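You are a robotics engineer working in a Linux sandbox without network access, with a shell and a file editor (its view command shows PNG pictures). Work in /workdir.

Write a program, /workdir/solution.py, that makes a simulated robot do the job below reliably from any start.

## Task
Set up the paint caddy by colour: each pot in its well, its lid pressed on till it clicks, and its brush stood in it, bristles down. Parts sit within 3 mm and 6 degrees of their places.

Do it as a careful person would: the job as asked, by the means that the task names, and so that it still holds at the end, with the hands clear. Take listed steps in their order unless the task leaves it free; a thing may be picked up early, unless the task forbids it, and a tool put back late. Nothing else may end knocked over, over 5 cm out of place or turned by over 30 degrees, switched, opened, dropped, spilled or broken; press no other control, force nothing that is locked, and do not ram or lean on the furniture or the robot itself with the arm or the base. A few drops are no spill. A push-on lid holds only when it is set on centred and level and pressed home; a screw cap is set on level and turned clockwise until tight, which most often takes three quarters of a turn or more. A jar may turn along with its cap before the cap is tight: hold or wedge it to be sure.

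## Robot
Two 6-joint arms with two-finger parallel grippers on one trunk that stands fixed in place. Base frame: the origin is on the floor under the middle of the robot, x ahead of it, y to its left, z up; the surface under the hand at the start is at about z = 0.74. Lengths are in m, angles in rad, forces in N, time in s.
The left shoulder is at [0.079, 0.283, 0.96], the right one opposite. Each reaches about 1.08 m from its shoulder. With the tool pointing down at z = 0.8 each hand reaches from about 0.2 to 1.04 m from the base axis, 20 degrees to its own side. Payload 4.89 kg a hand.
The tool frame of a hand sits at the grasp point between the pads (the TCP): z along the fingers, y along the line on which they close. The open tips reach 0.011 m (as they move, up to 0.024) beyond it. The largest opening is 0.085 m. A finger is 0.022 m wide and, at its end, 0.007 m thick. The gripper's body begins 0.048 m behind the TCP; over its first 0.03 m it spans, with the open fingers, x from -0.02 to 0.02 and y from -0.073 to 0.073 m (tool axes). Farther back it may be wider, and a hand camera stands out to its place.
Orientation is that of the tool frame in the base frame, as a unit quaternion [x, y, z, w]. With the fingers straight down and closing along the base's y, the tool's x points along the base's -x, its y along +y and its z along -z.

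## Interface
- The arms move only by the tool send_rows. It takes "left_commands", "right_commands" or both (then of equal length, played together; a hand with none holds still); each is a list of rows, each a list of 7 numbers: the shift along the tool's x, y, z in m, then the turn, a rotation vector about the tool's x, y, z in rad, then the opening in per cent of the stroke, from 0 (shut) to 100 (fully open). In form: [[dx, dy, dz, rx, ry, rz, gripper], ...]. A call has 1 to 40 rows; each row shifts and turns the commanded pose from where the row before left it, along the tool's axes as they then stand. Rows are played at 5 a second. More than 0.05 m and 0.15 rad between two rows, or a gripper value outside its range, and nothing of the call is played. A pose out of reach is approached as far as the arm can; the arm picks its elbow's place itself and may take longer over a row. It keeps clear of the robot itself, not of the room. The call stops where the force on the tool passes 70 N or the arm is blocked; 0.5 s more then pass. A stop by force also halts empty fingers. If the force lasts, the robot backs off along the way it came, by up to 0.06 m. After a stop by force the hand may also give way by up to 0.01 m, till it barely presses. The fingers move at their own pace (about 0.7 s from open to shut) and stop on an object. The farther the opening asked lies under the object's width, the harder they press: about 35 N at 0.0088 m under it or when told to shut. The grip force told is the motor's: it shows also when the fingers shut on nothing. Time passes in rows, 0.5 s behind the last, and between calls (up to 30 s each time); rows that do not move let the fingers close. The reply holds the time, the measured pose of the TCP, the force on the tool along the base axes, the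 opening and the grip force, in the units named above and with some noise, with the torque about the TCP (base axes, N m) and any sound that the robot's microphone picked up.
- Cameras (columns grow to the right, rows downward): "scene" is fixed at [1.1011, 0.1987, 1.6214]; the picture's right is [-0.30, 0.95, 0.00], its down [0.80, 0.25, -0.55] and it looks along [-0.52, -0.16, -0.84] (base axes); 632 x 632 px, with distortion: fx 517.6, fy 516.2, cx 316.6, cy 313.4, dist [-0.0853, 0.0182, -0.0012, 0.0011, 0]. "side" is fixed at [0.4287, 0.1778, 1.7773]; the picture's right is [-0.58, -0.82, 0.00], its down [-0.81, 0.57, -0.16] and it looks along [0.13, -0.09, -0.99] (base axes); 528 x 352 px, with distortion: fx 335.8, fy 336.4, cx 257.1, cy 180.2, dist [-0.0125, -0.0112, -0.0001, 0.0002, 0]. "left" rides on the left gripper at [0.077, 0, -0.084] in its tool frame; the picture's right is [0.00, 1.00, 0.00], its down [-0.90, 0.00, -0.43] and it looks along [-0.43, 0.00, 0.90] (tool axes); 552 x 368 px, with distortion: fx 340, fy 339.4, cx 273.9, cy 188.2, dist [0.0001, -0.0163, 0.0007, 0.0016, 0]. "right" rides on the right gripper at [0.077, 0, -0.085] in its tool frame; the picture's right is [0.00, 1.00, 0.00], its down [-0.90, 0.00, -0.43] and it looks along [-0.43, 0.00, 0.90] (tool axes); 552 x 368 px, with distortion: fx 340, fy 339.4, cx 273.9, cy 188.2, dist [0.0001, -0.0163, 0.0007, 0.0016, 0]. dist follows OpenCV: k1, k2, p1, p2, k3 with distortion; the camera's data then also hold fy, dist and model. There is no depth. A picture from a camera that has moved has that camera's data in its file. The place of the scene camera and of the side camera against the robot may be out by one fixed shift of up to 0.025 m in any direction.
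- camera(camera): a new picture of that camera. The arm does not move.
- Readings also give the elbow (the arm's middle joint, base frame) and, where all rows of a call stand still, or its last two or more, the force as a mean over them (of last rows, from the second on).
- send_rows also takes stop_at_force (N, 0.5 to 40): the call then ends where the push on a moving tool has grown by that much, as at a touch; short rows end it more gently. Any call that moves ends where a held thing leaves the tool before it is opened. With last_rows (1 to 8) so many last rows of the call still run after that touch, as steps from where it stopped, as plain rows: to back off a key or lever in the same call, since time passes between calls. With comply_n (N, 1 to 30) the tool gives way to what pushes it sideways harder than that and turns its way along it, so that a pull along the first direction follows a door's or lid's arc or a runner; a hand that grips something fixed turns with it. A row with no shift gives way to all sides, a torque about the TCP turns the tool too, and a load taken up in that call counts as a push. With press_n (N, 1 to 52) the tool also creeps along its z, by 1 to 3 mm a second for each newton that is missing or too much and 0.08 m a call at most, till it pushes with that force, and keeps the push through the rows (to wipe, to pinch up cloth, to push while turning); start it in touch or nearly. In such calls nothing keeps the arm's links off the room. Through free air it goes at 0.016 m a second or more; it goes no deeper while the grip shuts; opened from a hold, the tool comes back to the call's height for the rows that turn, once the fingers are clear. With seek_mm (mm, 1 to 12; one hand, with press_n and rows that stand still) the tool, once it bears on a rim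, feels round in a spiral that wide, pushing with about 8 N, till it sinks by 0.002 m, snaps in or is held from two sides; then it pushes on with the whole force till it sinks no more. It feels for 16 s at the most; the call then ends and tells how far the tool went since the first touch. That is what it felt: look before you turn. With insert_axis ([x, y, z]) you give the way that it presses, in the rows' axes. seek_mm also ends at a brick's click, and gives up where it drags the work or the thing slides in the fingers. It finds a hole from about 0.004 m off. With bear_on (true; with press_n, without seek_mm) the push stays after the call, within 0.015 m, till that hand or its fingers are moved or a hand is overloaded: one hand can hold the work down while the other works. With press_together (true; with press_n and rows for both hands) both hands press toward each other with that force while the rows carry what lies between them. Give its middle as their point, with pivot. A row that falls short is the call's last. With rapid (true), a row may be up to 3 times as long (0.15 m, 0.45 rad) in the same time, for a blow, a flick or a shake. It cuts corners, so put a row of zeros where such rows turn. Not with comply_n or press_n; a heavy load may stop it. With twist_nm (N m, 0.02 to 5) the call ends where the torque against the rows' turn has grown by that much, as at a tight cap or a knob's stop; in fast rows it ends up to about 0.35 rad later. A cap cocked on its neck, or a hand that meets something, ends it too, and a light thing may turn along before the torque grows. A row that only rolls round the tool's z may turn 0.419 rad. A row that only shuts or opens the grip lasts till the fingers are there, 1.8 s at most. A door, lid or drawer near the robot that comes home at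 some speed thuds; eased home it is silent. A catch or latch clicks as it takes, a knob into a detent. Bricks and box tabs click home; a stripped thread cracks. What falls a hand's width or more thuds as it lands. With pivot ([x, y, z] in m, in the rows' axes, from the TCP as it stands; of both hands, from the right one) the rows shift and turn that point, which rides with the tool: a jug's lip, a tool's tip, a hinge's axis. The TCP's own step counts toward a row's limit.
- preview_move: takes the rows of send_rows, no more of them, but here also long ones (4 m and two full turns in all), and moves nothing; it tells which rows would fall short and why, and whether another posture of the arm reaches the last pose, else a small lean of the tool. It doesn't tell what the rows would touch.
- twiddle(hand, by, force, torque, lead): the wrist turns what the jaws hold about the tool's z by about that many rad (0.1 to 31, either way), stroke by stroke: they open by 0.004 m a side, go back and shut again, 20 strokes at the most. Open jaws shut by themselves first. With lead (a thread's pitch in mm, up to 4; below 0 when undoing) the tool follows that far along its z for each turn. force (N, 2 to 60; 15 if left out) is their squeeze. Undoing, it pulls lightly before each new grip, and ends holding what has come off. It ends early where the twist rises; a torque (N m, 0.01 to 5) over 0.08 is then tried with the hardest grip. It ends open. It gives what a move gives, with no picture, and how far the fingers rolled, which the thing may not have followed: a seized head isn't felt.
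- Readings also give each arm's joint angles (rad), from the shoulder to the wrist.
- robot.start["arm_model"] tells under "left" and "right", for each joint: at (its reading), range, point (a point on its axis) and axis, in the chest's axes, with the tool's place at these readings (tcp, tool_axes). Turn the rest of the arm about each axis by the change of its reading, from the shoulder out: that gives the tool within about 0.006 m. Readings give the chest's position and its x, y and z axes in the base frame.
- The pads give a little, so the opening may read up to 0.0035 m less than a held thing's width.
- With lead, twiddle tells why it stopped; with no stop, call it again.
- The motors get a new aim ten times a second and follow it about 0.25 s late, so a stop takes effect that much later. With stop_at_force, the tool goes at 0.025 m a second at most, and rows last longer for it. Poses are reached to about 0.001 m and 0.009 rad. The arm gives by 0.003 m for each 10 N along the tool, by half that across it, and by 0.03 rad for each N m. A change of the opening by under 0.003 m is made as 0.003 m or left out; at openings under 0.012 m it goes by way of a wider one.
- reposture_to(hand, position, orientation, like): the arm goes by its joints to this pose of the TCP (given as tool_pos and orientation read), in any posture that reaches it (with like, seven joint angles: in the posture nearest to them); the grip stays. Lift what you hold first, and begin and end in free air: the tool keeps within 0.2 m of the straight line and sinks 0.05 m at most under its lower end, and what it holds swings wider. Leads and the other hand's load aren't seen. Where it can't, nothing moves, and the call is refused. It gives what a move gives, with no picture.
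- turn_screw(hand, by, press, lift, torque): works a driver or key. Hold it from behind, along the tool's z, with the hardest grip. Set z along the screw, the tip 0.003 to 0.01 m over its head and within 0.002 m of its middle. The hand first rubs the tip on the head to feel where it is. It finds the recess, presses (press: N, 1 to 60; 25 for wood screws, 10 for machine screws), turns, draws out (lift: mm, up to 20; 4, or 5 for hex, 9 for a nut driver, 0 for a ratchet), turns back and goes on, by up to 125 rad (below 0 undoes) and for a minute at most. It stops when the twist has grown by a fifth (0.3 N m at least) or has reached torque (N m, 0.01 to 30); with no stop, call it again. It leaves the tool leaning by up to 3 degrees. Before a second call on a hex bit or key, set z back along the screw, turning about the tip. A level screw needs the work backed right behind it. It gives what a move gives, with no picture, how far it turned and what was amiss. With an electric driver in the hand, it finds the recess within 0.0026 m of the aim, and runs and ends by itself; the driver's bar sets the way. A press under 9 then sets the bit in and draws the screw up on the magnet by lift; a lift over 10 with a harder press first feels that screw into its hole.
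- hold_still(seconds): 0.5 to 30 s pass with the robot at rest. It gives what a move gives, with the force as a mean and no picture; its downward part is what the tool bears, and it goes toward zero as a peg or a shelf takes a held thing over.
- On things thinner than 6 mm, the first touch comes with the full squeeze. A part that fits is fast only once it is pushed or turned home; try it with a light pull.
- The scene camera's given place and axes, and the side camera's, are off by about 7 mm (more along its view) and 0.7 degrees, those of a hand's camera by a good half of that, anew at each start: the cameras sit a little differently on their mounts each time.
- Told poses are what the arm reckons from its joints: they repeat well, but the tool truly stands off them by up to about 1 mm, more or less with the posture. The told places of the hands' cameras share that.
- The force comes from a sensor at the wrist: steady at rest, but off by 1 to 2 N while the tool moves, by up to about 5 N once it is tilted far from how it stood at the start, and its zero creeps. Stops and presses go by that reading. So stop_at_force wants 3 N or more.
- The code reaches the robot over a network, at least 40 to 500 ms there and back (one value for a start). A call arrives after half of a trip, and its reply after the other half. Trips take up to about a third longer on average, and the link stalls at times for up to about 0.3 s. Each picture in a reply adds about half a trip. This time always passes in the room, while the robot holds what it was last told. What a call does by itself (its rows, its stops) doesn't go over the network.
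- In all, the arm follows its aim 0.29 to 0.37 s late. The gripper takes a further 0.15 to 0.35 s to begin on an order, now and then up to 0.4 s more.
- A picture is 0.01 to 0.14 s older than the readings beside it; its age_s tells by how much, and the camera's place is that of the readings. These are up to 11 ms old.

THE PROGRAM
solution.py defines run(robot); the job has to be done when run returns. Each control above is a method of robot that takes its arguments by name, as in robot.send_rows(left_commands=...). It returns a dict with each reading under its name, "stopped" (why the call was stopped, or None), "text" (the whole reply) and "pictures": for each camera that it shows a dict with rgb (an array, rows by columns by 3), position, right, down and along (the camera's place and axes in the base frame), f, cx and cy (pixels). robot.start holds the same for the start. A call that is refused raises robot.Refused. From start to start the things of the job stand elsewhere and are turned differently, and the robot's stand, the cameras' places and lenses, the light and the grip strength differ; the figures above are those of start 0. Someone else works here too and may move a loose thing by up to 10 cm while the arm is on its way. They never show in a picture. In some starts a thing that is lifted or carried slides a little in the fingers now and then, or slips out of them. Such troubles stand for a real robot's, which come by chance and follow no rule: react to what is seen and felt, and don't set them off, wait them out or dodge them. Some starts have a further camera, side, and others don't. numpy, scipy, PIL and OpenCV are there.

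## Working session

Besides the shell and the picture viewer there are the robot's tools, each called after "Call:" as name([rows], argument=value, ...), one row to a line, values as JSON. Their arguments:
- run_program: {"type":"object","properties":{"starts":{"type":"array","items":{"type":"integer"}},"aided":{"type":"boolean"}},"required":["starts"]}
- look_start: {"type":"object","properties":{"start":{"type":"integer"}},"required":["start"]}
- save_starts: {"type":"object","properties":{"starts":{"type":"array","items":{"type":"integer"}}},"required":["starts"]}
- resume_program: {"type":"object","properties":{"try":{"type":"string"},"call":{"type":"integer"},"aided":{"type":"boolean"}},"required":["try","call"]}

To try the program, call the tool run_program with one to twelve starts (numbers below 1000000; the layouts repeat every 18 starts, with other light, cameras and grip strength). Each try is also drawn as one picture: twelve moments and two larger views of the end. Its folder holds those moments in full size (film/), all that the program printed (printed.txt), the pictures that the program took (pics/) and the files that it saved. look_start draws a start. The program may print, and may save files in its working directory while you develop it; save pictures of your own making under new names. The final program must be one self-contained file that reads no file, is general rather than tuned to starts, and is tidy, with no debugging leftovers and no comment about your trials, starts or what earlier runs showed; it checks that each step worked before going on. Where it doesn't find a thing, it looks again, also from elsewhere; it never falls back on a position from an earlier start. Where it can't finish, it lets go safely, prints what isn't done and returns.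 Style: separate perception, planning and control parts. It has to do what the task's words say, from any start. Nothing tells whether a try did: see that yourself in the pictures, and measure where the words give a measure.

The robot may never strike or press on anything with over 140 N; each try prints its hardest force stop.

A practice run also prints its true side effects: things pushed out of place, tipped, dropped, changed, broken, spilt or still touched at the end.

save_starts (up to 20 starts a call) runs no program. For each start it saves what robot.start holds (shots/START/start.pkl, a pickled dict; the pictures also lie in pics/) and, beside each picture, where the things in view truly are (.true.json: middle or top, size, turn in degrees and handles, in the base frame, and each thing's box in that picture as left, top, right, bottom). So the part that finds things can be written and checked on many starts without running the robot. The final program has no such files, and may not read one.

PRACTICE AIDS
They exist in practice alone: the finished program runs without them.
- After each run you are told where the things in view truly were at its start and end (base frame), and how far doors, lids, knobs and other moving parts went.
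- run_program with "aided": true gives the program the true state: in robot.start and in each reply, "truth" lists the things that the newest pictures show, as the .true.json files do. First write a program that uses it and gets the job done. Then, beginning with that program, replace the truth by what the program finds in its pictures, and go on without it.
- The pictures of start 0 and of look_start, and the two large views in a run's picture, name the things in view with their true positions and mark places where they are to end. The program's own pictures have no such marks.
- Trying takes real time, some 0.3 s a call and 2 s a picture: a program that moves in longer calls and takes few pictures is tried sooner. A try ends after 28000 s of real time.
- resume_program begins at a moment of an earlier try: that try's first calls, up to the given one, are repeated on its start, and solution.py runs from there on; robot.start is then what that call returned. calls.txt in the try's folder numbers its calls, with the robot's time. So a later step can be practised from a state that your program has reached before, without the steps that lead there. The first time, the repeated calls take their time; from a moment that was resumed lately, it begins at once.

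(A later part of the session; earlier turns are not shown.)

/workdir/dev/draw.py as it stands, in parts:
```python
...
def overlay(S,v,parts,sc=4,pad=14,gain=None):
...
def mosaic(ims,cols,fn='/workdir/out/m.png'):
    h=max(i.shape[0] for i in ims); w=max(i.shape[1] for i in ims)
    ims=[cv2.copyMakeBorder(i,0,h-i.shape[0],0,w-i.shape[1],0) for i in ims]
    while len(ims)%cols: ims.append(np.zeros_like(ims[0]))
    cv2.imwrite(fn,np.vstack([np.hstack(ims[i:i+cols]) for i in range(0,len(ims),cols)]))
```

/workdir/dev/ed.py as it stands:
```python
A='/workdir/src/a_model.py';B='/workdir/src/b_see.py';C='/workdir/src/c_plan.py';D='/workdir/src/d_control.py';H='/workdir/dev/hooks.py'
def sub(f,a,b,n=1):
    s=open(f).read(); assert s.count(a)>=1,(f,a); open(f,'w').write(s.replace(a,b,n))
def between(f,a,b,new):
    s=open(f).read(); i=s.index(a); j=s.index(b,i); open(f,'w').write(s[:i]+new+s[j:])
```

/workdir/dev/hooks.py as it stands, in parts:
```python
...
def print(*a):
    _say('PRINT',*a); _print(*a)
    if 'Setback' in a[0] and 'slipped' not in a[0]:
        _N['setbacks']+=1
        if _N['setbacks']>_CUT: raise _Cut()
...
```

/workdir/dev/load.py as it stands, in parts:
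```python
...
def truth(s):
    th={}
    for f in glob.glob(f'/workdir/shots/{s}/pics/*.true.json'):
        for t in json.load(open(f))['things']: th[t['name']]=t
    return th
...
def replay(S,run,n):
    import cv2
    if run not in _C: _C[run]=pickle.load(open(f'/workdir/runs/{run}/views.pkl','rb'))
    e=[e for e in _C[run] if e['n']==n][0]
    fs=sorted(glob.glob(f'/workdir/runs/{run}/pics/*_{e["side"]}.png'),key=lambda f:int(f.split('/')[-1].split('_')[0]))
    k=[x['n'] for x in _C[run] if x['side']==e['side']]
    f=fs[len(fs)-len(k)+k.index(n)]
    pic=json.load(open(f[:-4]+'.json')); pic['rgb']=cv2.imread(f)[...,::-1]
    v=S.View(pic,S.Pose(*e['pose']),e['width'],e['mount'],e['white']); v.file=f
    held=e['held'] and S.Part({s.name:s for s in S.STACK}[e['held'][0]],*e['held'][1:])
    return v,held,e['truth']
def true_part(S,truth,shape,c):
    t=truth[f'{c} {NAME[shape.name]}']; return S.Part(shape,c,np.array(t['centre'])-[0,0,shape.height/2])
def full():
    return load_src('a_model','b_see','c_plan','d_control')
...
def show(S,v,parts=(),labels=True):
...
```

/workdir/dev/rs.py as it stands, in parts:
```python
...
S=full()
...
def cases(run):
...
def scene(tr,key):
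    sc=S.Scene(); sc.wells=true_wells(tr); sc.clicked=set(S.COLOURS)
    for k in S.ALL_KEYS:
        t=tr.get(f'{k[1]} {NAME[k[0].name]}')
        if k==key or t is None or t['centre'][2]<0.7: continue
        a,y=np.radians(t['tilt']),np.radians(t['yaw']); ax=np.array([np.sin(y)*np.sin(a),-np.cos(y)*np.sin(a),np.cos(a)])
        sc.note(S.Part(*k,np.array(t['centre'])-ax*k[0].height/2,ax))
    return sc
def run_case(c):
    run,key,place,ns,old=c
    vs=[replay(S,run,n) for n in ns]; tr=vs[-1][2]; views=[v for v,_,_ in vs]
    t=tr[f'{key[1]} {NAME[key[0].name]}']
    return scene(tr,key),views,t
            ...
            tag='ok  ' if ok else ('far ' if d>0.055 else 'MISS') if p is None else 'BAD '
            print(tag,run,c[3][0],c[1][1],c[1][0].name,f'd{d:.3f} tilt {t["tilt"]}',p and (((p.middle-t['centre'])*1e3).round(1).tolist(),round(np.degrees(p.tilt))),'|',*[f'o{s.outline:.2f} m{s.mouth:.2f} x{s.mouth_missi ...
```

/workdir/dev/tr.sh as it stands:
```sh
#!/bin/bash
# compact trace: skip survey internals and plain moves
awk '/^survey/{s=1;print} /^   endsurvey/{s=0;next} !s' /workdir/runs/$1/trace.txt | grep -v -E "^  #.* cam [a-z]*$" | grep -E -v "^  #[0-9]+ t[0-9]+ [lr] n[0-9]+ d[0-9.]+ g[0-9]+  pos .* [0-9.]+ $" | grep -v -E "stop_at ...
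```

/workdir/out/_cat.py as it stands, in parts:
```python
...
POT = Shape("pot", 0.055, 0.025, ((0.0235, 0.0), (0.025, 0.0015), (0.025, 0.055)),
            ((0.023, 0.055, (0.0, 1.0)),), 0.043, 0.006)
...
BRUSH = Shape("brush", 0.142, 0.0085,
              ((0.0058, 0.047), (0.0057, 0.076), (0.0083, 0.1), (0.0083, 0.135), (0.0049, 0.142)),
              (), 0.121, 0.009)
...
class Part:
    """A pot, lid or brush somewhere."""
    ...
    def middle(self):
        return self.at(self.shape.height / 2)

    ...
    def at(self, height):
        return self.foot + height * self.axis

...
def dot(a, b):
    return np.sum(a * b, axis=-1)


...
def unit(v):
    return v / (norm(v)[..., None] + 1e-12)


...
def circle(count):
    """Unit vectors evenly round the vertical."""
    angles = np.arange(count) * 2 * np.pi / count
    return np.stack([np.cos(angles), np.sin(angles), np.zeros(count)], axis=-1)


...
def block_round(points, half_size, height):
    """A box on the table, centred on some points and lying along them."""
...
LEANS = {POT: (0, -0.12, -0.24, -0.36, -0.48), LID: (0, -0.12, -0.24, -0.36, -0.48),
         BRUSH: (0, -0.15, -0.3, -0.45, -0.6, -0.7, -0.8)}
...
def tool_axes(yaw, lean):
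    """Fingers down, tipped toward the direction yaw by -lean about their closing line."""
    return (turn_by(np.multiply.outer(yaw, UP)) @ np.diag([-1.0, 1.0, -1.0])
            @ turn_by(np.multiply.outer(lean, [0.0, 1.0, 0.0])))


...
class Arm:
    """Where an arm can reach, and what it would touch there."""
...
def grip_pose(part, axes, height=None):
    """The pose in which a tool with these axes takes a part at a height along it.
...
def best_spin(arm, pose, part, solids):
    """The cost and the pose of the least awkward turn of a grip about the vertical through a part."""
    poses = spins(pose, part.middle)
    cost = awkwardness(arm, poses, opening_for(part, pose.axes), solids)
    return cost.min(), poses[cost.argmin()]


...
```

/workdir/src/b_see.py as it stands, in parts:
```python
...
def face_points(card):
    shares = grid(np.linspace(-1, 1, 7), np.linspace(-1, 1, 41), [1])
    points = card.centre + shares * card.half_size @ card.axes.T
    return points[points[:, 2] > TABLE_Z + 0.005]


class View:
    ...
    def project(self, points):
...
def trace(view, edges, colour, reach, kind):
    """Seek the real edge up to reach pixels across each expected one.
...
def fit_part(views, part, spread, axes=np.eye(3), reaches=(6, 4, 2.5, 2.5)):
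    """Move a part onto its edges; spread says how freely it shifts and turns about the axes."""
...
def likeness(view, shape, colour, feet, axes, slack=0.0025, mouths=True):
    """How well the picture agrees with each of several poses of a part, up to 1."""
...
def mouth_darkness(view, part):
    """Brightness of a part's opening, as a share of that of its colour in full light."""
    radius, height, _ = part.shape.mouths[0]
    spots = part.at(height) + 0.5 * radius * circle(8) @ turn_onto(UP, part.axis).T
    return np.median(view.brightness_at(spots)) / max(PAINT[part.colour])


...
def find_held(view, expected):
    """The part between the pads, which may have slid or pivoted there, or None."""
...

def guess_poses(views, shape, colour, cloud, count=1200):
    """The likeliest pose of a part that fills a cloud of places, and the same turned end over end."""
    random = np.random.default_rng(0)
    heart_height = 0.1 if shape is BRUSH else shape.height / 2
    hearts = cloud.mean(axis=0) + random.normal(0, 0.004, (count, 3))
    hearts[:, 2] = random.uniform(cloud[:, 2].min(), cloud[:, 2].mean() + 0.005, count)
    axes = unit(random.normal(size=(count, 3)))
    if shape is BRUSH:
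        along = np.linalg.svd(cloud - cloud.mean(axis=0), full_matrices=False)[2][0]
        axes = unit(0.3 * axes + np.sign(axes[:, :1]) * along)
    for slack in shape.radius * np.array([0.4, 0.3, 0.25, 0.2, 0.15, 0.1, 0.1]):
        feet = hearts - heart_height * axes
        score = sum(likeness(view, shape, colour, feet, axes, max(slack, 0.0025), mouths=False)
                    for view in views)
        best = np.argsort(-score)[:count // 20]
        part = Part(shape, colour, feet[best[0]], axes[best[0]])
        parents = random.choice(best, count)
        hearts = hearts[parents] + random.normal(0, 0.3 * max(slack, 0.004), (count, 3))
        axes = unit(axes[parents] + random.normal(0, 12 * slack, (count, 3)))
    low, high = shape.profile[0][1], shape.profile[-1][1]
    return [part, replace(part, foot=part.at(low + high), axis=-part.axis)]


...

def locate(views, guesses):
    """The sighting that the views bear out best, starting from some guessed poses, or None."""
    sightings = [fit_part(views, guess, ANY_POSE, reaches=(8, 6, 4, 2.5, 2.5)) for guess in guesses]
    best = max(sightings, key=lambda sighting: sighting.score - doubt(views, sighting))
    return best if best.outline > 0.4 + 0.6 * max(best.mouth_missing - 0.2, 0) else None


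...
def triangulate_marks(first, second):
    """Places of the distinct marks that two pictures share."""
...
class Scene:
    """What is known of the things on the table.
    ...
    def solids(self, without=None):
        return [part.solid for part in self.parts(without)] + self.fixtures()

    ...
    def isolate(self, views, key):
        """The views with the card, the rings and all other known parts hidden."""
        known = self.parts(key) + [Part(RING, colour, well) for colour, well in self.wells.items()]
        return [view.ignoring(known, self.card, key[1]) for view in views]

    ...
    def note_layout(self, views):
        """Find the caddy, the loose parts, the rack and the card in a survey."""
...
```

```bash
cd /workdir/dev; cat > e1.py <<'E'
from ed import *
between(B,"def guess_poses(","def locate(",'''def guess_pose(views, shape, colour, cloud, freedom, mouths, count=600):
    """The likeliest pose of a part that fills a cloud of places, its axis kept to some base axes."""
    random = np.random.default_rng(0)
    heart_height = 0.1 if shape is BRUSH else shape.height / 2
    hearts = cloud.mean(axis=0) + random.normal(0, 0.004, (count, 3))
    hearts[:, 2] = random.uniform(cloud[:, 2].min(), cloud[:, 2].mean() + 0.005, count)
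    axes = unit(random.normal(size=(count, 3)))
    if shape is BRUSH:
        along = np.linalg.svd(cloud - cloud.mean(axis=0), full_matrices=False)[2][0]
        axes = unit(0.3 * axes + np.sign(axes[:, :1]) * along)
    for slack in shape.radius * np.array([0.4, 0.3, 0.25, 0.2, 0.15, 0.1, 0.1]):
        axes = unit(axes * freedom)
        feet = hearts - heart_height * axes
        score = sum(likeness(view, shape, colour, feet, axes, max(slack, 0.0025), mouths)
                    for view in views)
        best = np.argsort(-score)[:count // 15]
        part = Part(shape, colour, feet[best[0]], axes[best[0]])
        parents = random.choice(best, count)
        hearts = hearts[parents] + random.normal(0, 0.3 * max(slack, 0.004), (count, 3))
        axes = axes[parents] + random.normal(0, 12 * slack, (count, 3))
    return part


def guess_poses(views, shape, colour, cloud):
    """Poses that a part in a cloud of places may have: standing, lying or leaning, either way round."""
    searches = [((0, 0, 1), False), ((1, 1, 0), False), ((1, 1, 1), False), ((1, 1, 1), True)]
    parts = [guess_pose(views, shape, colour, cloud, *search) for search in searches]
    low, high = shape.profile[0][1], shape.profile[-1][1]
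    return parts + [replace(part, foot=part.at(low + high), axis=-part.axis) for part in parts]


def doubt(views, sighting):
    """How much speaks against a sighting: rims that don't show, or a pot's mouth that isn't dark."""
    part = sighting.part
    brightness = [mouth_darkness(view, part) for view in views if part.shape is POT
                  and dot(unit(view.eye - part.at(POT.height)), part.axis) > 0.12]
    return sighting.mouth_missing + np.interp(np.mean(brightness or 0), (0.4, 0.7), (0, 1))


''')
sub('rs.py',"for s in LAST[-2:]]","for s in sorted(LAST[-8:],key=lambda s:S.doubt(views,s)-s.score)[:3]]")
E
python e1.py; (python rs.py pot,brush,lid 017_start3 017_start8  017_start6 > ../out/a.txt &  python rs.py pot,brush,lid 017_start5 016_start3 016_start8  > ../out/b.txt; wait); cat ../out/a.txt ../out/b.txt | grep -v -E "^ok.*(lid|yellow pot)"| cut -c1-220; grep -c ^ok ../out/a.txt ../out/b.txt
```

```text
ok   017_start3 124 red pot d0.002 tilt 0 ([0.8, 1.5, 0.4], 1) | o0.79 m0.89 x0.11 t1 [0.25, 0.24, 0.41, 0.33]; o0.77 m0.88 x0.12 t1 [0.25, 0.24, 0.41, 0.33]; o0.77 m0.87 x0.13 t1 [0.25, 0.24, 0.41, 0.33]; 1.8s
ok   017_start3 238 blue pot d0.026 tilt 0 ([0.3, 1.3, 0.6], 1) | o0.89 m0.59 x0.41 t1 [0.22, 0.19, 0.36, 0.27]; o0.88 m0.59 x0.41 t1 [0.22, 0.19, 0.36, 0.27]; o0.89 m0.57 x0.43 t1 [0.22, 0.19, 0.36, 0.27]; 1.9s
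ok   017_start3 284 orange pot d0.053 tilt 90 ([0.9, 0.8, -0.6], 89) | o0.85 m0.73 x0.27 t89 []; o0.83 m0.73 x0.27 t89 []; o0.83 m0.73 x0.27 t89 []; 1.7s
ok   017_start3 410 orange pot d0.006 tilt 90 ([0.0, 0.7, -1.0], 90) | o0.93 m1.00 x0.00 t90 [0.56]; o0.93 m1.00 x0.00 t90 [0.56]; o0.93 m1.00 x0.00 t90 [0.56]; 2.1s
ok   017_start3 484 orange pot d0.017 tilt 0 ([0.2, 1.8, 0.4], 0) | o0.86 m0.88 x0.12 t0 [0.29, 0.27, 0.44, 0.39]; o0.85 m0.87 x0.13 t0 [0.29, 0.27, 0.44, 0.39]; o0.85 m0.87 x0.13 t0 [0.29, 0.27, 0.44, 0.39]; 1.8s
ok   017_start3 548 green pot d0.003 tilt 90 ([-0.5, -0.0, -0.6], 89) | o0.79 m0.73 x0.27 t89 [0.26]; o0.79 m0.73 x0.27 t89 [0.26]; o0.79 m0.73 x0.27 t89 [0.26]; 1.7s
ok   017_start3 575 green pot d0.001 tilt 0 ([-0.5, -0.8, 0.2], 1) | o0.58 m0.64 x0.36 t1 [0.19, 0.22, 0.27, 0.29]; o0.58 m0.61 x0.39 t1 [0.19, 0.22, 0.27, 0.29]; o0.57 m0.61 x0.39 t1 [0.19, 0.22, 0.27, 0.29]; 1.9s
ok   017_start3 1380 red brush d0.016 tilt 88 ([-0.7, 1.9, -0.2], 91) | o0.96 m0.00 x0.00 t91 []; o0.96 m0.00 x0.00 t91 []; o0.96 m0.00 x0.00 t91 []; 1.7s
ok   017_start3 1448 orange brush d0.009 tilt 89 ([0.8, 2.2, 0.1], 89) | o0.99 m0.00 x0.00 t89 []; o0.84 m0.00 x0.00 t106 []; o0.84 m0.00 x0.00 t106 []; 1.9s
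ok   017_start3 1504 yellow brush d0.004 tilt 0 ([0.3, 0.9, -0.0], 0) | o0.93 m0.00 x0.00 t0 []; o0.93 m0.00 x0.00 t0 []; o0.93 m0.00 x0.00 t0 []; 1.8s
ok   017_start8 98 red pot d0.003 tilt 90 ([-0.4, -0.9, -0.1], 89) | o0.89 m0.75 x0.25 t89 []; o0.89 m0.75 x0.25 t89 []; o0.89 m0.75 x0.25 t89 []; 1.5s
ok   017_start6 85 red pot d0.023 tilt 39 ([-0.9, 1.0, 0.6], 39) | o0.72 m0.86 x0.14 t39 [0.31, 0.29, 0.45, 0.53]; o0.72 m0.85 x0.15 t39 [0.31, 0.29, 0.45, 0.53]; o0.90 m0.00 x0.00 t142 []; 1.6s
ok   017_start6 283 blue pot d0.004 tilt 0 ([1.7, -0.2, 1.1], 1) | o0.89 m0.84 x0.16 t1 [0.24, 0.2, 0.32, 0.29]; o0.89 m0.84 x0.16 t1 [0.24, 0.2, 0.32, 0.29]; o0.88 m0.84 x0.16 t1 [0.24, 0.2, 0.32, 0.29]; 1.7s
ok   017_start6 346 orange pot d0.017 tilt 90 ([-0.4, 1.3, 0.1], 90) | o0.90 m0.83 x0.17 t90 [0.34]; o0.90 m0.83 x0.17 t90 [0.34]; o0.90 m0.81 x0.19 t90 [0.34]; 1.5s
ok   017_start6 492 green pot d0.001 tilt 0 ([-1.0, 1.3, 1.0], 1) | o0.51 m0.83 x0.17 t1 [0.19, 0.19, 0.29, 0.35]; o0.50 m0.83 x0.17 t1 [0.19, 0.19, 0.29, 0.34]; o0.50 m0.82 x0.18 t1 [0.19, 0.19, 0.29, 0.35]; 1.5s
ok   017_start5 97 blue pot d0.004 tilt 90 ([3.0, 0.8, -1.2], 90) | o0.81 m0.00 x0.00 t90 []; o0.81 m0.00 x0.00 t90 []; o0.18 m0.66 x0.34 t113 []; 1.9s
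ok   017_start5 135 blue pot d0.003 tilt 90 ([2.8, 0.8, -1.1], 90) | o0.84 m0.77 x0.23 t90 []; o0.84 m0.77 x0.23 t90 []; o0.84 m0.74 x0.26 t90 []; 1.8s
ok   017_start5 147 blue pot d0.003 tilt 90 ([2.7, 0.6, -1.0], 90) | o0.83 m0.00 x0.00 t90 []; o0.83 m0.00 x0.00 t90 []; o0.32 m0.00 x0.00 t169 []; 1.6s
ok   017_start5 199 blue pot d0.005 tilt 90 ([2.8, 0.6, -1.1], 89) | o0.82 m0.68 x0.32 t89 []; o0.81 m0.68 x0.32 t89 []; o0.33 m0.00 x0.00 t170 []; 1.7s
ok   017_start5 211 blue pot d0.011 tilt 90 ([2.8, 0.8, -1.0], 89) | o0.86 m0.60 x0.40 t89 []; o0.86 m0.60 x0.40 t89 []; o0.85 m0.00 x0.00 t90 []; 1.8s
far  017_start5 301 yellow pot d0.056 tilt 0 None | o0.22 m0.00 x0.00 t117 []; o0.16 m0.00 x0.00 t172 []; o0.15 m0.00 x0.00 t152 []; 2.2s
ok   017_start5 360 red pot d0.006 tilt 0 ([1.2, 1.2, 0.5], 1) | o0.76 m0.86 x0.14 t1 [0.25, 0.24, 0.42, 0.33]; o0.77 m0.85 x0.15 t1 [0.25, 0.24, 0.42, 0.33]; o0.76 m0.84 x0.16 t1 [0.25, 0.24, 0.42, 0.33]; 2.1s
ok   017_start5 417 green pot d0.005 tilt 0 ([-0.2, 0.7, 0.6], 1) | o0.52 m0.83 x0.17 t1 [0.19, 0.18, 0.29, 0.31]; o0.51 m0.81 x0.19 t1 [0.19, 0.18, 0.29, 0.31]; o0.53 m0.81 x0.19 t1 [0.19, 0.18, 0.29, 0.31]; 1.9s
ok   017_start5 443 green pot d0.033 tilt 0 ([-1.1, 0.2, -0.2], 2) | o0.72 m0.72 x0.28 t2 [0.17, 0.24, 0.27, 0.27]; o0.74 m0.70 x0.30 t2 [0.17, 0.24, 0.27, 0.27]; o0.73 m0.69 x0.31 t2 [0.17, 0.24, 0.27, 0.27]; 2.0s
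ok   017_start5 504 orange pot d0.003 tilt 90 ([2.0, 0.1, -0.5], 89) | o0.91 m0.00 x0.00 t89 []; o0.91 m0.00 x0.00 t89 []; o0.90 m0.00 x0.00 t89 []; 1.8s
ok   017_start5 955 yellow brush d0.058 tilt 88 ([0.2, -1.5, 0.6], 92) | o0.94 m0.00 x0.00 t92 []; o0.94 m0.00 x0.00 t92 []; o0.94 m0.00 x0.00 t92 []; 1.8s
ok   017_start5 985 yellow brush d0.006 tilt 88 ([0.9, 0.7, -0.0], 89) | o0.95 m0.00 x0.00 t89 []; o0.95 m0.00 x0.00 t89 []; o0.95 m0.00 x0.00 t89 []; 1.7s
ok   017_start5 1087 red brush d0.048 tilt 88 ([1.5, 1.4, -0.8], 88) | o0.99 m0.00 x0.00 t88 []; o0.98 m0.00 x0.00 t88 []; o0.98 m0.00 x0.00 t88 []; 1.7s
ok   016_start3 490 blue pot d0.004 tilt 90 ([0.6, 1.7, -0.5], 89) | o0.89 m0.83 x0.17 t89 [0.19]; o0.89 m0.83 x0.17 t89 [0.19]; o0.89 m0.83 x0.17 t89 [0.19]; 1.7s
ok   016_start8 303 green pot d0.000 tilt 90 ([1.1, -0.2, -0.4], 86) | o0.76 m0.57 x0.23 t86 [0.17]; o0.76 m0.53 x0.23 t87 [0.18]; o0.38 m0.00 x0.00 t170 []; 1.9s
../out/a.txt:49
../out/b.txt:32
```

```bash
cd /workdir/dev; cat > t24.py <<'E'
from rs import *
c=[c for c in cases('017_start3') if c[3][0]==1504][0]
sc,views,t=run_case(c); key=c[1]
part=S.Part(*key,np.array(t['centre'])-[0,0,.071])
feet=[p.foot for p in sc.loose.values() if p.shape is S.BRUSH]+[part.foot]
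print([ (str(p),p.middle.round(3).tolist()) for p in sc.parts()])
tr=truth(3); sc.rack=S.block_round(np.array([tr[f'{c} chubby brush']['centre'] for c in S.COLOURS]),S.RACK_HALF_SIZE,S.RACK_HEIGHT)
goal=sc.goal(*key); solids=sc.solids(key)
for side in ('left','right'):
    arm=S.Arm(side)
    for lean in S.LEANS[S.BRUSH]:
        ax=S.tool_axes(0.0,lean)
        print(side,lean,[round(float(S.best_spin(arm,S.grip_pose(p,ax),p,solids)[0]),2) for p in (part,goal)])
E
python t24.py; grep -n "card" ../runs/017_start3/trace.txt | head -3;  grep -n -B12 "can't be gripped" ../runs/017_start3/trace.txt | cut -c1-200
```

```text
[('blue brush', [0.882, -0.312, 0.817]), ('green brush', [0.868, -0.27, 0.817]), ('blue lid', [0.599, -0.325, 0.768]), ('green lid', [0.601, 0.302, 0.768]), ('blue pot', [0.587, -0.119, 0.774]), ('red brush', [0.76, -0.088, 0.82]), ('yellow lid', [0.674, -0.103, 0.804]), ('red pot', [0.76, -0.088, 0.774]), ('orange lid', [0.704, -0.022, 0.804]), ('green pot', [0.617, -0.037, 0.774]), ('orange brush', [0.704, -0.022, 0.82]), ('yellow pot', [0.674, -0.103, 0.774]), ('orange pot', [0.704, -0.022, 0.774]), ('red lid', [0.76, -0.088, 0.804])]
left 0 [inf, 0.03]
left -0.15 [inf, 0.04]
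left -0.3 [inf, 0.05]
left -0.45 [inf, 0.06]
left -0.6 [2.52, 0.05]
left -0.7 [1.16, 0.05]
left -0.8 [0.91, 0.04]
right 0 [0.26, 0.01]
right -0.15 [0.28, 0.01]
right -0.3 [0.29, 0.01]
right -0.45 [0.3, 0.01]
right -0.6 [0.38, 0.01]
right -0.7 [0.54, 0.01]
right -0.8 [0.59, 0.01]
58:   loose 15 wells 5 card ([0.974, -0.031, 0.893], [-0.93, 0.35, -0.06], [0.254, 0.205, 0.1])
1936-  #1490 t2619 l n5 d120.9 g100  pos [0.646, -0.0978, 1.0527] F [2.1, 0.5, -0.3] w 0.0848 0.0 
1937-  #1491 cam left
1938-  #1492 t2627 l n31 d66.6 g100  pos [0.5539, -0.0281, 1.0529] F [2.2, -0.6, -0.3] w 0.0848 0.0 
1939-  #1493 t2628 l n1 d28.2 g100  pos [0.5533, -0.0291, 1.0248] F [1.9, -0.1, 0.0] w 0.0848 0.1 
1940-  #1494 cam left
1941-  #1495 t2630 l n7 d156.4 g100  pos [0.698, 0.0386, 1.0241] F [1.1, 0.4, -0.3] w 0.0848 0.0 
1942-  #1496 t2632 l n3 d97.7 g100  pos [0.6967, 0.038, 0.926] F [0.7, 0.3, -0.4] w 0.0848 0.1 
1943-  #1497 cam left
1944-   looked [0.705, -0.021, 0.789] 4
1945-   placed? orange brush True 4 o0.98 m0.00 x0.00 tilt 3.8 err [0.0, -0.4, 0.3] true_tilt 4 off [1.5, -0.2, 1.3]
1946-install yellow brush
1947-hover yellow brush
1948:PRINT Setback: the yellow brush can't be gripped where it was seen.
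```

```bash
cd /workdir/dev; cat > t25.py <<'E'
from load import *; from draw import *
import cv2
S=full()
run=sys.argv[1]
L=pickle.load(open(f'/workdir/runs/{run}/views.pkl','rb'))
views=[replay(S,run,e['n'])[0] for e in L[:10]]
sc=S.Scene(); sc.note_layout(views); c=sc.card; print(c)
marks=np.vstack([S.triangulate_marks(*p) for p in zip(views,views[1:])])
ims=[]
for v in [views[i] for i in (2,3,7,8)]:
    im=show(S,v,labels=False)
    for q in v.project(S.face_points(c)): cv2.circle(im,tuple(np.rint(q).astype(int)),1,(255,0,255),-1)
    m=marks[np.abs((marks-c.centre)@c.axes[:,2]-c.half_size[2])<0.01]; m=m[m[:,2]>.76]
    for q in v.project(m): cv2.circle(im,tuple(np.rint(q).astype(int)),3,(0,0,255),1)
    ims.append(im)
mosaic(ims,2)
E
python t25.py 017_start3; grep -h "card (" ../runs/01[5-7]*/trace.txt
```

```text
Solid(centre=array([1.07745949, 0.08451283, 0.8291982 ]), axes=array([[-0.07588199,  0.49911177, -0.86320876],
       [-0.99711681, -0.0379831 ,  0.0656914 ],
       [ 0.        ,  0.86570476,  0.50055496]]), half_size=(np.float64(0.20974432521397468), np.float64(0.23453549287508912), np.float64(0.10000000000000003)), cylinder=False)
   loose 15 wells 5 card ([0.982, 0.223, 0.838], [-0.87, 0.02, 0.49], [0.221, 0.227, 0.1])
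   loose 15 wells 5 card ([1.196, 0.109, 0.834], [-0.87, -0.03, 0.5], [0.217, 0.236, 0.1])
   loose 15 wells 5 card ([1.251, 0.068, 0.835], [-0.87, 0.04, 0.5], [0.221, 0.235, 0.1])
   loose 15 wells 5 card ([1.145, 0.036, 0.836], [-0.87, -0.01, 0.5], [0.218, 0.239, 0.1])
   loose 15 wells 5 card ([1.075, 0.077, 0.834], [-0.86, 0.1, 0.5], [0.213, 0.23, 0.1])
   loose 15 wells 5 card ([1.023, 0.252, 0.834], [-0.87, -0.05, 0.49], [0.22, 0.226, 0.1])
   loose 15 wells 5 card ([0.974, -0.031, 0.893], [-0.93, 0.35, -0.06], [0.254, 0.205, 0.1])
   loose 15 wells 5 card ([1.107, 0.015, 0.834], [-0.87, -0.07, 0.49], [0.223, 0.234, 0.1])
   loose 15 wells 5 card ([1.088, 0.161, 0.835], [-0.87, -0.06, 0.5], [0.22, 0.233, 0.1])
   loose 15 wells 5 card ([1.021, 0.256, 0.832], [-0.87, -0.06, 0.5], [0.219, 0.231, 0.1])
```

View /workdir/out/m.png

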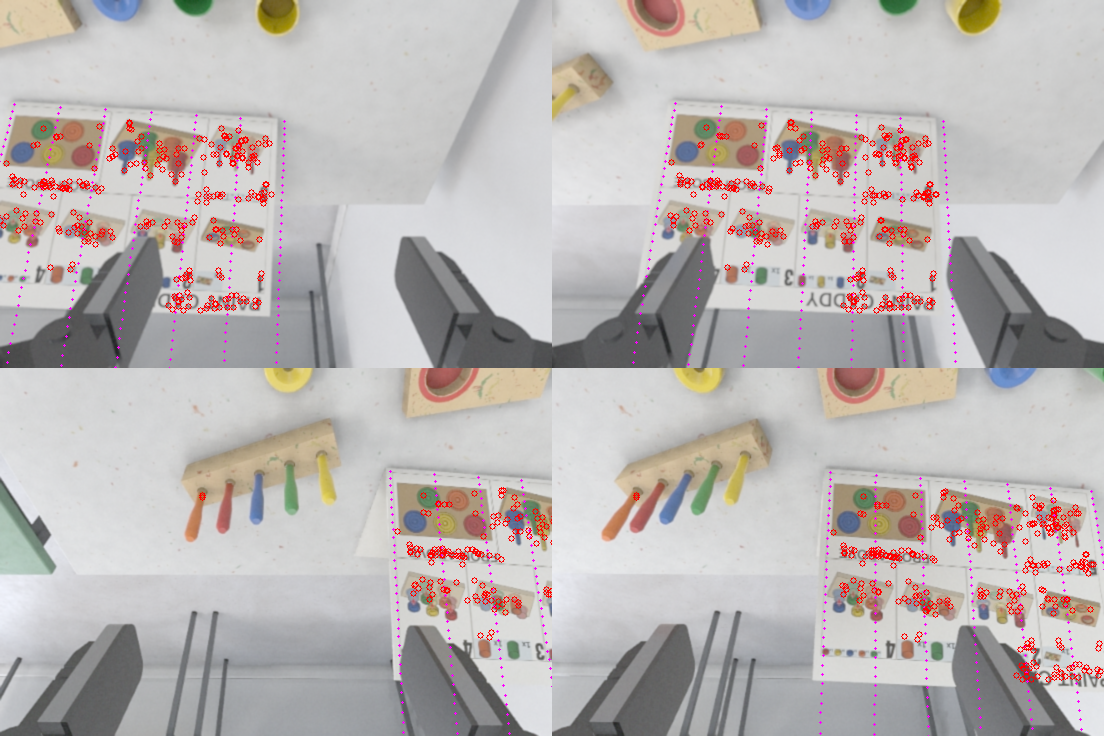

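```bash
cd /workdir/dev; for r in ../runs/01[5-7]*; do echo $r $(awk '/^   loose/{exit} /^survey/{n++} END{print n}' $r/trace.txt); done; cat > t26.py <<'E'
from load import *; from draw import *
S=full()
for run in sys.argv[1:]:
    L=pickle.load(open(f'/workdir/runs/{run}/views.pkl','rb'))
    views=[replay(S,run,e['n'])[0] for e in L[:10]]
    sc=S.Scene(); sc.note_layout(views); print(run,len(sc.wells),[(k[1],k[0].name) for k in S.ALL_KEYS if k not in sc.loose])
E
python t26.py 017_start3; grep -n -A45 "^retrieve yellow brush" ../runs/017_start5/trace.txt | tail -48 | cut -c1-200
```

```text
../runs/015_start1 1
../runs/015_start10 1
../runs/015_start14 1
../runs/015_start2 1
../runs/016_start3 1
../runs/016_start8 1
../runs/017_start3 2
../runs/017_start5 1
../runs/017_start6 1
../runs/017_start8 1
017_start3 5 [('blue', 'pot')]
1295-   exactly yellow brush o0.45 m0.00 x0.00 tilt 93.2  o0.95 m0.00 x0.00 tilt 89.5  truth ([0.718, -0.446, 0.748], 'tilt', 88, 'yaw', 89.0)
1296-   noted yellow brush [ 0.719 -0.445  0.748] [-1.   -0.02  0.01] astray err [0.9, 0.7, -0.0] true_tilt 88
1297:retrieve yellow brush
1298-   retrieval right lean 45 slant 44 then None
1299-  #995 t1778 r n19 d50.3 g100  pos [0.6584, -0.4466, 0.8355] F [-0.3, -1.6, 0.8] w 0.0852 0.1 
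1300-  #996 t1780 r n1 d36.5 g100  pos [0.6583, -0.4463, 0.7986] F [0.2, -2.0, 0.0] w 0.0852 0.0 
1301-  #997 t1781 r n1 d0.0 g40  pos [0.6582, -0.4462, 0.7987] F [-0.1, -1.7, 0.5] w 0.034 0.1 
1302-  #998 t1783 r n1 d24.7 g40 {'stop_at_force': 5} pos [0.6588, -0.4468, 0.7741] F [0.1, -1.9, 0.4] w 0.034 0.0 
1303-  #999 t1784 r n1 d6.1 g40 {'stop_at_force': 5} pos [0.659, -0.4464, 0.768] F [0.0, -1.7, 0.5] w 0.034 0.1 
1304-  #1000 cam right
1305-  #1001 t1786 r n1 d0.0 g0  pos [0.659, -0.4464, 0.768] F [0.3, -1.7, 0.5] w 0.0164 29.0 
1306-  #1002 t1788 r n3 d60.0 g0  pos [0.6583, -0.4462, 0.8275] F [-0.4, -1.5, 0.3] w 0.0164 28.6 
1307-   grasped o0.61 m0.00 x0.00 tilt 88. slant 44
1308-aim right
1309-  #1003 t1790 r n5 d135.0 g0  pos [0.6589, -0.4464, 0.9621] F [-0.3, -1.6, -0.1] w 0.0164 28.8 
1310-  #1004 t1794 r n14 d337.7 g0  pos [0.6726, -0.1064, 0.9641] F [-0.2, 1.4, -0.4] w 0.0164 29.4 
1311-  #1005 t1795 r n1 d18.9 g0  pos [0.6746, -0.107, 0.9825] F [-0.5, 1.4, -1.5] w 0.0164 29.1 
1312-  #1006 cam right
1313-   held in tool [1.9, 0.0, 24.8] tilt 0.0 err [0.5, -0.4, -6.3] true_tilt 0
1314-   goal [0.62, -0.0311, 0.749] err [2.0, 0.9, 0.0] true_tilt 0
1315-insert right yellow brush
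1316-  #1007 t1797 r n3 d78.8 g0  pos [0.6378, -0.0385, 0.9829] F [-0.2, 1.0, -1.0] w 0.0164 28.3 
1317-  #1008 t1798 r n1 d16.1 g0 {'stop_at_force': 5} pos [0.6367, -0.037, 0.9671] F [-0.5, 1.3, -0.6] w 0.0164 28.6 
1318-  #1009 t1799 r n1 d5.3 g0 {'stop_at_force': 5} pos [0.6373, -0.0378, 0.9618] F [-0.5, 0.9, -1.1] w 0.0164 28.9 
1319-  #1010 t1800 r n1 d5.0 g0 {'stop_at_force': 5} pos [0.6376, -0.0374, 0.9566] F [-0.2, 1.1, -1.2] w 0.0164 29.0 
1320-   lined up: foot-goal [0.4, 0.2, 69.8] tilt 0.1
1321-  #1011 t1806 r n24 d59.8 g0 {'stop_at_force': 6} pos [0.637, -0.0381, 0.8971] F [-1.1, 0.4, -0.8] w 0.0164 28.7 
1322-  #1012 t1810 r n14 d16.3 g0 {'stop_at_force': 6} pos [0.6371, -0.038, 0.8813] F [-0.1, 1.1, 1.2] w 0.0164 28.8 
1323-PRINT Setback: the yellow brush meets no floor in its place.
1324-  #1013 t1811 r n2 d50.0 g0  pos [0.637, -0.038, 0.931] F [-0.4, 0.8, -1.1] w 0.0164 28.7 
1325-aim right
1326-  #1014 t1812 r n2 d45.0 g0  pos [0.6374, -0.0378, 0.9752] F [-0.8, 1.4, -1.6] w 0.0164 28.9 
1327-  #1015 t1814 r n3 d65.1 g0  pos [0.6839, -0.0829, 0.9765] F [-0.7, 1.3, -1.6] w 0.0164 29.1 
1328-  #1016 t1815 r n1 d6.3 g0  pos [0.6838, -0.0832, 0.9824] F [-0.7, 1.1, -1.6] w 0.0164 29.3 
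1329-  #1017 cam right
1330-   held in tool [1.9, 0.0, 24.8] tilt 0.5 err [1.0, -0.1, -6.4] true_tilt 0
1331-   goal [0.6208, -0.0312, 0.749] err [1.8, 0.8, 0.0] true_tilt 0
1332-insert right yellow brush
1333-  #1018 t1817 r n3 d64.6 g0  pos [0.638, -0.0374, 0.9824] F [-0.8, 0.7, -0.9] w 0.0164 29.0 
1334-  #1019 t1819 r n1 d15.6 g0 {'stop_at_force': 5} pos [0.6378, -0.0385, 0.9666] F [-0.4, 1.4, -0.6] w 0.0164 28.3 
1335-  #1020 t1820 r n1 d4.8 g0 {'stop_at_force': 5} pos [0.6382, -0.0376, 0.9623] F [-0.5, 1.2, -0.6] w 0.0164 28.7 
1336-  #1021 t1821 r n1 d5.5 g0 {'stop_at_force': 5} pos [0.6379, -0.0378, 0.9565] F [-1.2, 1.1, -1.3] w 0.0164 29.1 
1337-   lined up: foot-goal [-0.6, 0.0, 69.7] tilt 0.3
1338-  #1022 t1827 r n24 d59.7 g0 {'stop_at_force': 6} pos [0.6385, -0.0372, 0.8975] F [-0.1, 0.8, -1.2] w 0.0164 29.0 
1339-  #1023 t1830 r n14 d16.7 g0 {'stop_at_force': 6} pos [0.6376, -0.039, 0.8814] F [-0.5, 1.2, 2.0] w 0.0164 28.8 
1340-PRINT Setback: the yellow brush meets no floor in its place.
1341-  #1024 t1832 r n2 d50.0 g0  pos [0.6377, -0.0389, 0.9305] F [-0.6, 1.2, -1.1] w 0.0164 28.5 
1342-put_back right
```

```bash
cd /workdir/dev; cat > t27.py <<'E'
from load import *; from draw import *
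S=full()
ims=[]
for n in (1000,1006,1017):
    v,held,tr=replay(S,'017_start5',n); t=tr['yellow chubby brush']
    if held is None:
        p=S.Part(S.BRUSH,'yellow',np.array([0.719,-0.445,0.748])+0.071*np.array([1,.02,-.01]),S.unit(np.array([-1,-.02,.01])))
        s=S.fit_part([v],p,S.RESTING,reaches=(12,8,4,2.5)); f=s.part; print(n,(p.middle-t['centre'])*1e3,(f.middle-t['centre'])*1e3,s.outline)
    else:
        p=held; f=S.find_held(v,held); print(n,(held.middle-t['centre'])*1e3,(f.middle-t['centre'])*1e3)
    ims.append(overlay(S,v,[(p,(255,0,0)),(f,(255,0,255))],sc=3,pad=25))
mosaic(ims,3)
E
python t27.py
```

```text
1000 [ 1.01774335e+00  1.00035487e+00 -1.77433466e-04] [ 7.31740619  0.82580053 -0.34209374] 0.6133333333333333
1006 [ 0.53510048 -0.43127655 -6.33677654] [ 0.53510048 -0.43127655 -6.33677654]
1017 [ 0.96583341 -0.09684003 -6.44062818] [ 0.96583341 -0.09684003 -6.44062818]
```

View /workdir/out/m.png

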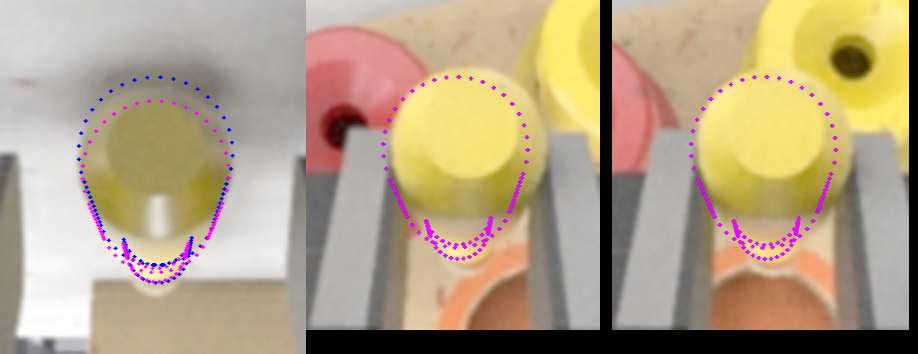

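```bash
cd /workdir/dev; sed -n '1342,$p' ../runs/017_start5/trace.txt | grep -v -E "^  #" | cut -c1-220; ./tr.sh 017_start8 | sed -n '1,60p' | cut -c1-170
```

```text
put_back right
PRINT Setback: the yellow brush can't be brought to its place as it is held.
aim right
   held in tool [1.9, -0.0, 24.8] tilt 0.4 err [0.5, -0.2, -6.3] true_tilt 1
   goal [0.6214, -0.032, 0.749] err [1.4, 1.0, 0.0] true_tilt 0
insert right yellow brush
   lined up: foot-goal [0.1, 0.2, 70.1] tilt 0.1
confirm right yellow brush
   placed? yellow brush False 1 o0.47 m0.00 x0.00 tilt 0.0 err [1.0, 0.3, -1.0] true_tilt 0 off [0.5, 0.4, -0.0]
   placed? yellow brush False 1 o0.17 m0.00 x0.00 tilt 0.0 err [1.3, 0.6, -1.0] true_tilt 0 off [0.9, 0.6, 0.0]
   looked [0.621, -0.032, 0.789] 4
   placed? yellow brush True 4 o0.97 m0.00 x0.00 tilt 0.8 err [1.4, -0.3, -0.1] true_tilt 0 off [0.9, -0.2, 0.9]
install red brush
hover red brush
   grip right lean 0 roll -1.18 gap 28.3 err [1.9, -0.7, -0.2] true_tilt 0
   grasped o0.57 m0.00 x0.00 tilt 0.4 slant 0
aim right
   DROPPED red brush near [ 0.662 -0.19   0.836]
PRINT Setback: the red brush has slipped (practice drop).
search red brush
   looked [0.663, -0.19, 0.78] 4
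   exactly None o0.72 m0.92 x0.08 tilt 0.0 e o1.00 m0.78 x0.22 tilt 0.0 e truth ([0.602, -0.333, 0.748], 'tilt', 88, 'yaw', -126.0)
   rough [[0.563, -0.305, 0.75]] truth ([0.602, -0.333, 0.748], 'tilt', 88, 'yaw', -126.0)
   looked [0.563, -0.305, 0.75] 4
   exactly red brush o0.65 m0.00 x0.00 tilt 91.0  o1.00 m0.00 x0.00 tilt 88.0  truth ([0.602, -0.333, 0.748], 'tilt', 88, 'yaw', -126.0)
   noted red brush [ 0.604 -0.332  0.747] [-0.86  0.51  0.03] astray err [1.5, 1.4, -0.9] true_tilt 88
retrieve red brush
   retrieval right lean 52 slant 36 then None
   grasped o0.87 m0.00 x0.00 tilt 87. slant 36
aim right
   held in tool [-8.8, 1.1, 21.1] tilt 0.6 err [2.9, 0.8, 0.5] true_tilt 1
   goal [0.6106, -0.1186, 0.749] err [2.6, 0.4, 0.0] true_tilt 0
insert right red brush
   lined up: foot-goal [0.3, -0.5, 70.2] tilt 0.2
confirm right red brush
   placed? red brush True 1 o0.80 m0.00 x0.00 tilt 0.0 err [4.4, 0.4, -0.7] true_tilt 0 off [0.8, -0.0, 0.3]
inspect
   looked [0.658, -0.036, 0.803] 5
   placed? red brush True 5 o0.53 m0.00 x0.00 tilt 0.2 err [2.0, -2.7, -3.0] true_tilt 0 off [-1.5, -3.0, -2.0]
   placed? yellow brush False 5 o0.21 m0.00 x0.00 tilt 6.1 err [7.8, -0.2, 0.1] true_tilt 0 off [7.7, -0.8, 1.1]
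PRINT Setback: the yellow brush is no longer in its place.
begin
survey
   loose 15 wells 5 card ([1.021, 0.256, 0.832], [-0.87, -0.06, 0.5], [0.219, 0.231, 0.1])
calibrate right
   mount [0.5, -6.4, -10.9, 8.5, 4.4, -1.5] ring z 0.7662
calibrate left
   mount [-0.6, -0.1, 2.1, 4.9, 4.2, 0.6] ring z 0.7667
install red pot
hover red pot
   grip left lean 0 roll -0.07 gap 50.6 err [0.6, -0.5, 0.3] true_tilt 0
   grasped o0.73 m1.00 x0.00 tilt 0.2 slant 0
aim left
   DROPPED red pot near [0.473 0.138 0.8  ]
PRINT Setback: the red pot has slipped (practice drop).
search red pot
   looked [0.473, 0.138, 0.78] 4
   exactly None o1.00 m1.00 x0.00 tilt 0.0 e o1.00 m0.96 x0.04 tilt 0.0 e truth ([0.472, 0.06, 0.765], 'tilt', 90, 'yaw', -143.0)
   rough [[0.473, 0.057, 0.767]] truth ([0.472, 0.06, 0.765], 'tilt', 90, 'yaw', -143.0)
   looked [0.473, 0.057, 0.767] 4
   exactly red pot o0.89 m0.75 x0.25 tilt 89.4  o0.82 m0.27 x0.73 tilt 91.3  truth ([0.472, 0.06, 0.765], 'tilt', 90, 'yaw', -143.0)
   noted red pot [0.472 0.059 0.765] [ 0.61 -0.79  0.01] astray err [-0.4, -0.9, -0.1] true_tilt 90
retrieve red pot
   retrieval left lean 39 slant 51 then ([0.6, -0.38, 0.768], 0)
   grasped o1.00 m0.00 x0.00 tilt 89. slant 51
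set_down left  red pot
  #121 t188 l n4 d15.8 g0 sf4 pos [0.5939, -0.3769, 0.789] F [0.7, -0.4, 2.7] w 0.0501 34.6 
  #122 t190 l n13 d12.1 g0 sf4 pos [0.5942, -0.3767, 0.789] F [0.9, -0.8, 2.5] w 0.0501 34.6 STOP r5 FORCE
search red pot
PRINT Setback: there is no free way for the arm.
search red pot
survey
survey
survey
survey
survey
survey
```

```bash
cd /workdir/dev; grep -E "mount|calibrate" ../runs/017_start5/trace.txt; tail -30 ../runs/017_start5/trace.txt | grep cam; cat > t28.py <<'E'
from rs import *
ns=[int(l.split()[0][1:]) for l in open('../runs/017_start5/trace.txt') if ' cam ' in l][-5:]
vs=[replay(S,'017_start5',n) for n in ns]; views=[v for v,_,_ in vs]; tr=vs[-1][2]
sc=scene(tr,None)
ims=[]
for c in ('yellow','red'):
    g=true_part(S,tr,S.BRUSH,c); iso=sc.isolate(views,g.key)
    s=S.fit_part(iso,sc.goal(*g.key),S.ANY_POSE,reaches=(8,8,6,4,2.5,2.5)); print(s.outline,(s.part.middle-g.middle)*1e3,np.degrees(s.part.tilt))
    for v in iso: ims.append(overlay(S,v,[(g,(255,0,0)),(s.part,(255,0,255))],sc=2,pad=20))
mosaic(ims,5)
E
python t28.py
```

```text
calibrate right
   mount [-0.3, 1.1, 1.0, -2.6, 10.0, -10.3] ring z 0.7664
calibrate left
   mount [-2.4, 3.0, 0.6, 4.2, 4.2, -1.6] ring z 0.7665
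  #1119 cam right
  #1123 cam right
  #1126 cam right
  #1129 cam right
  #1132 cam right
  #1135 cam right
0.07608695652173914 [  4.13326285 -33.20732594  12.16509311] 31.340710516925814
0.5333333333333333 [ 1.8881003  -3.09412174 -2.80026283] 0.5136313470666848
```

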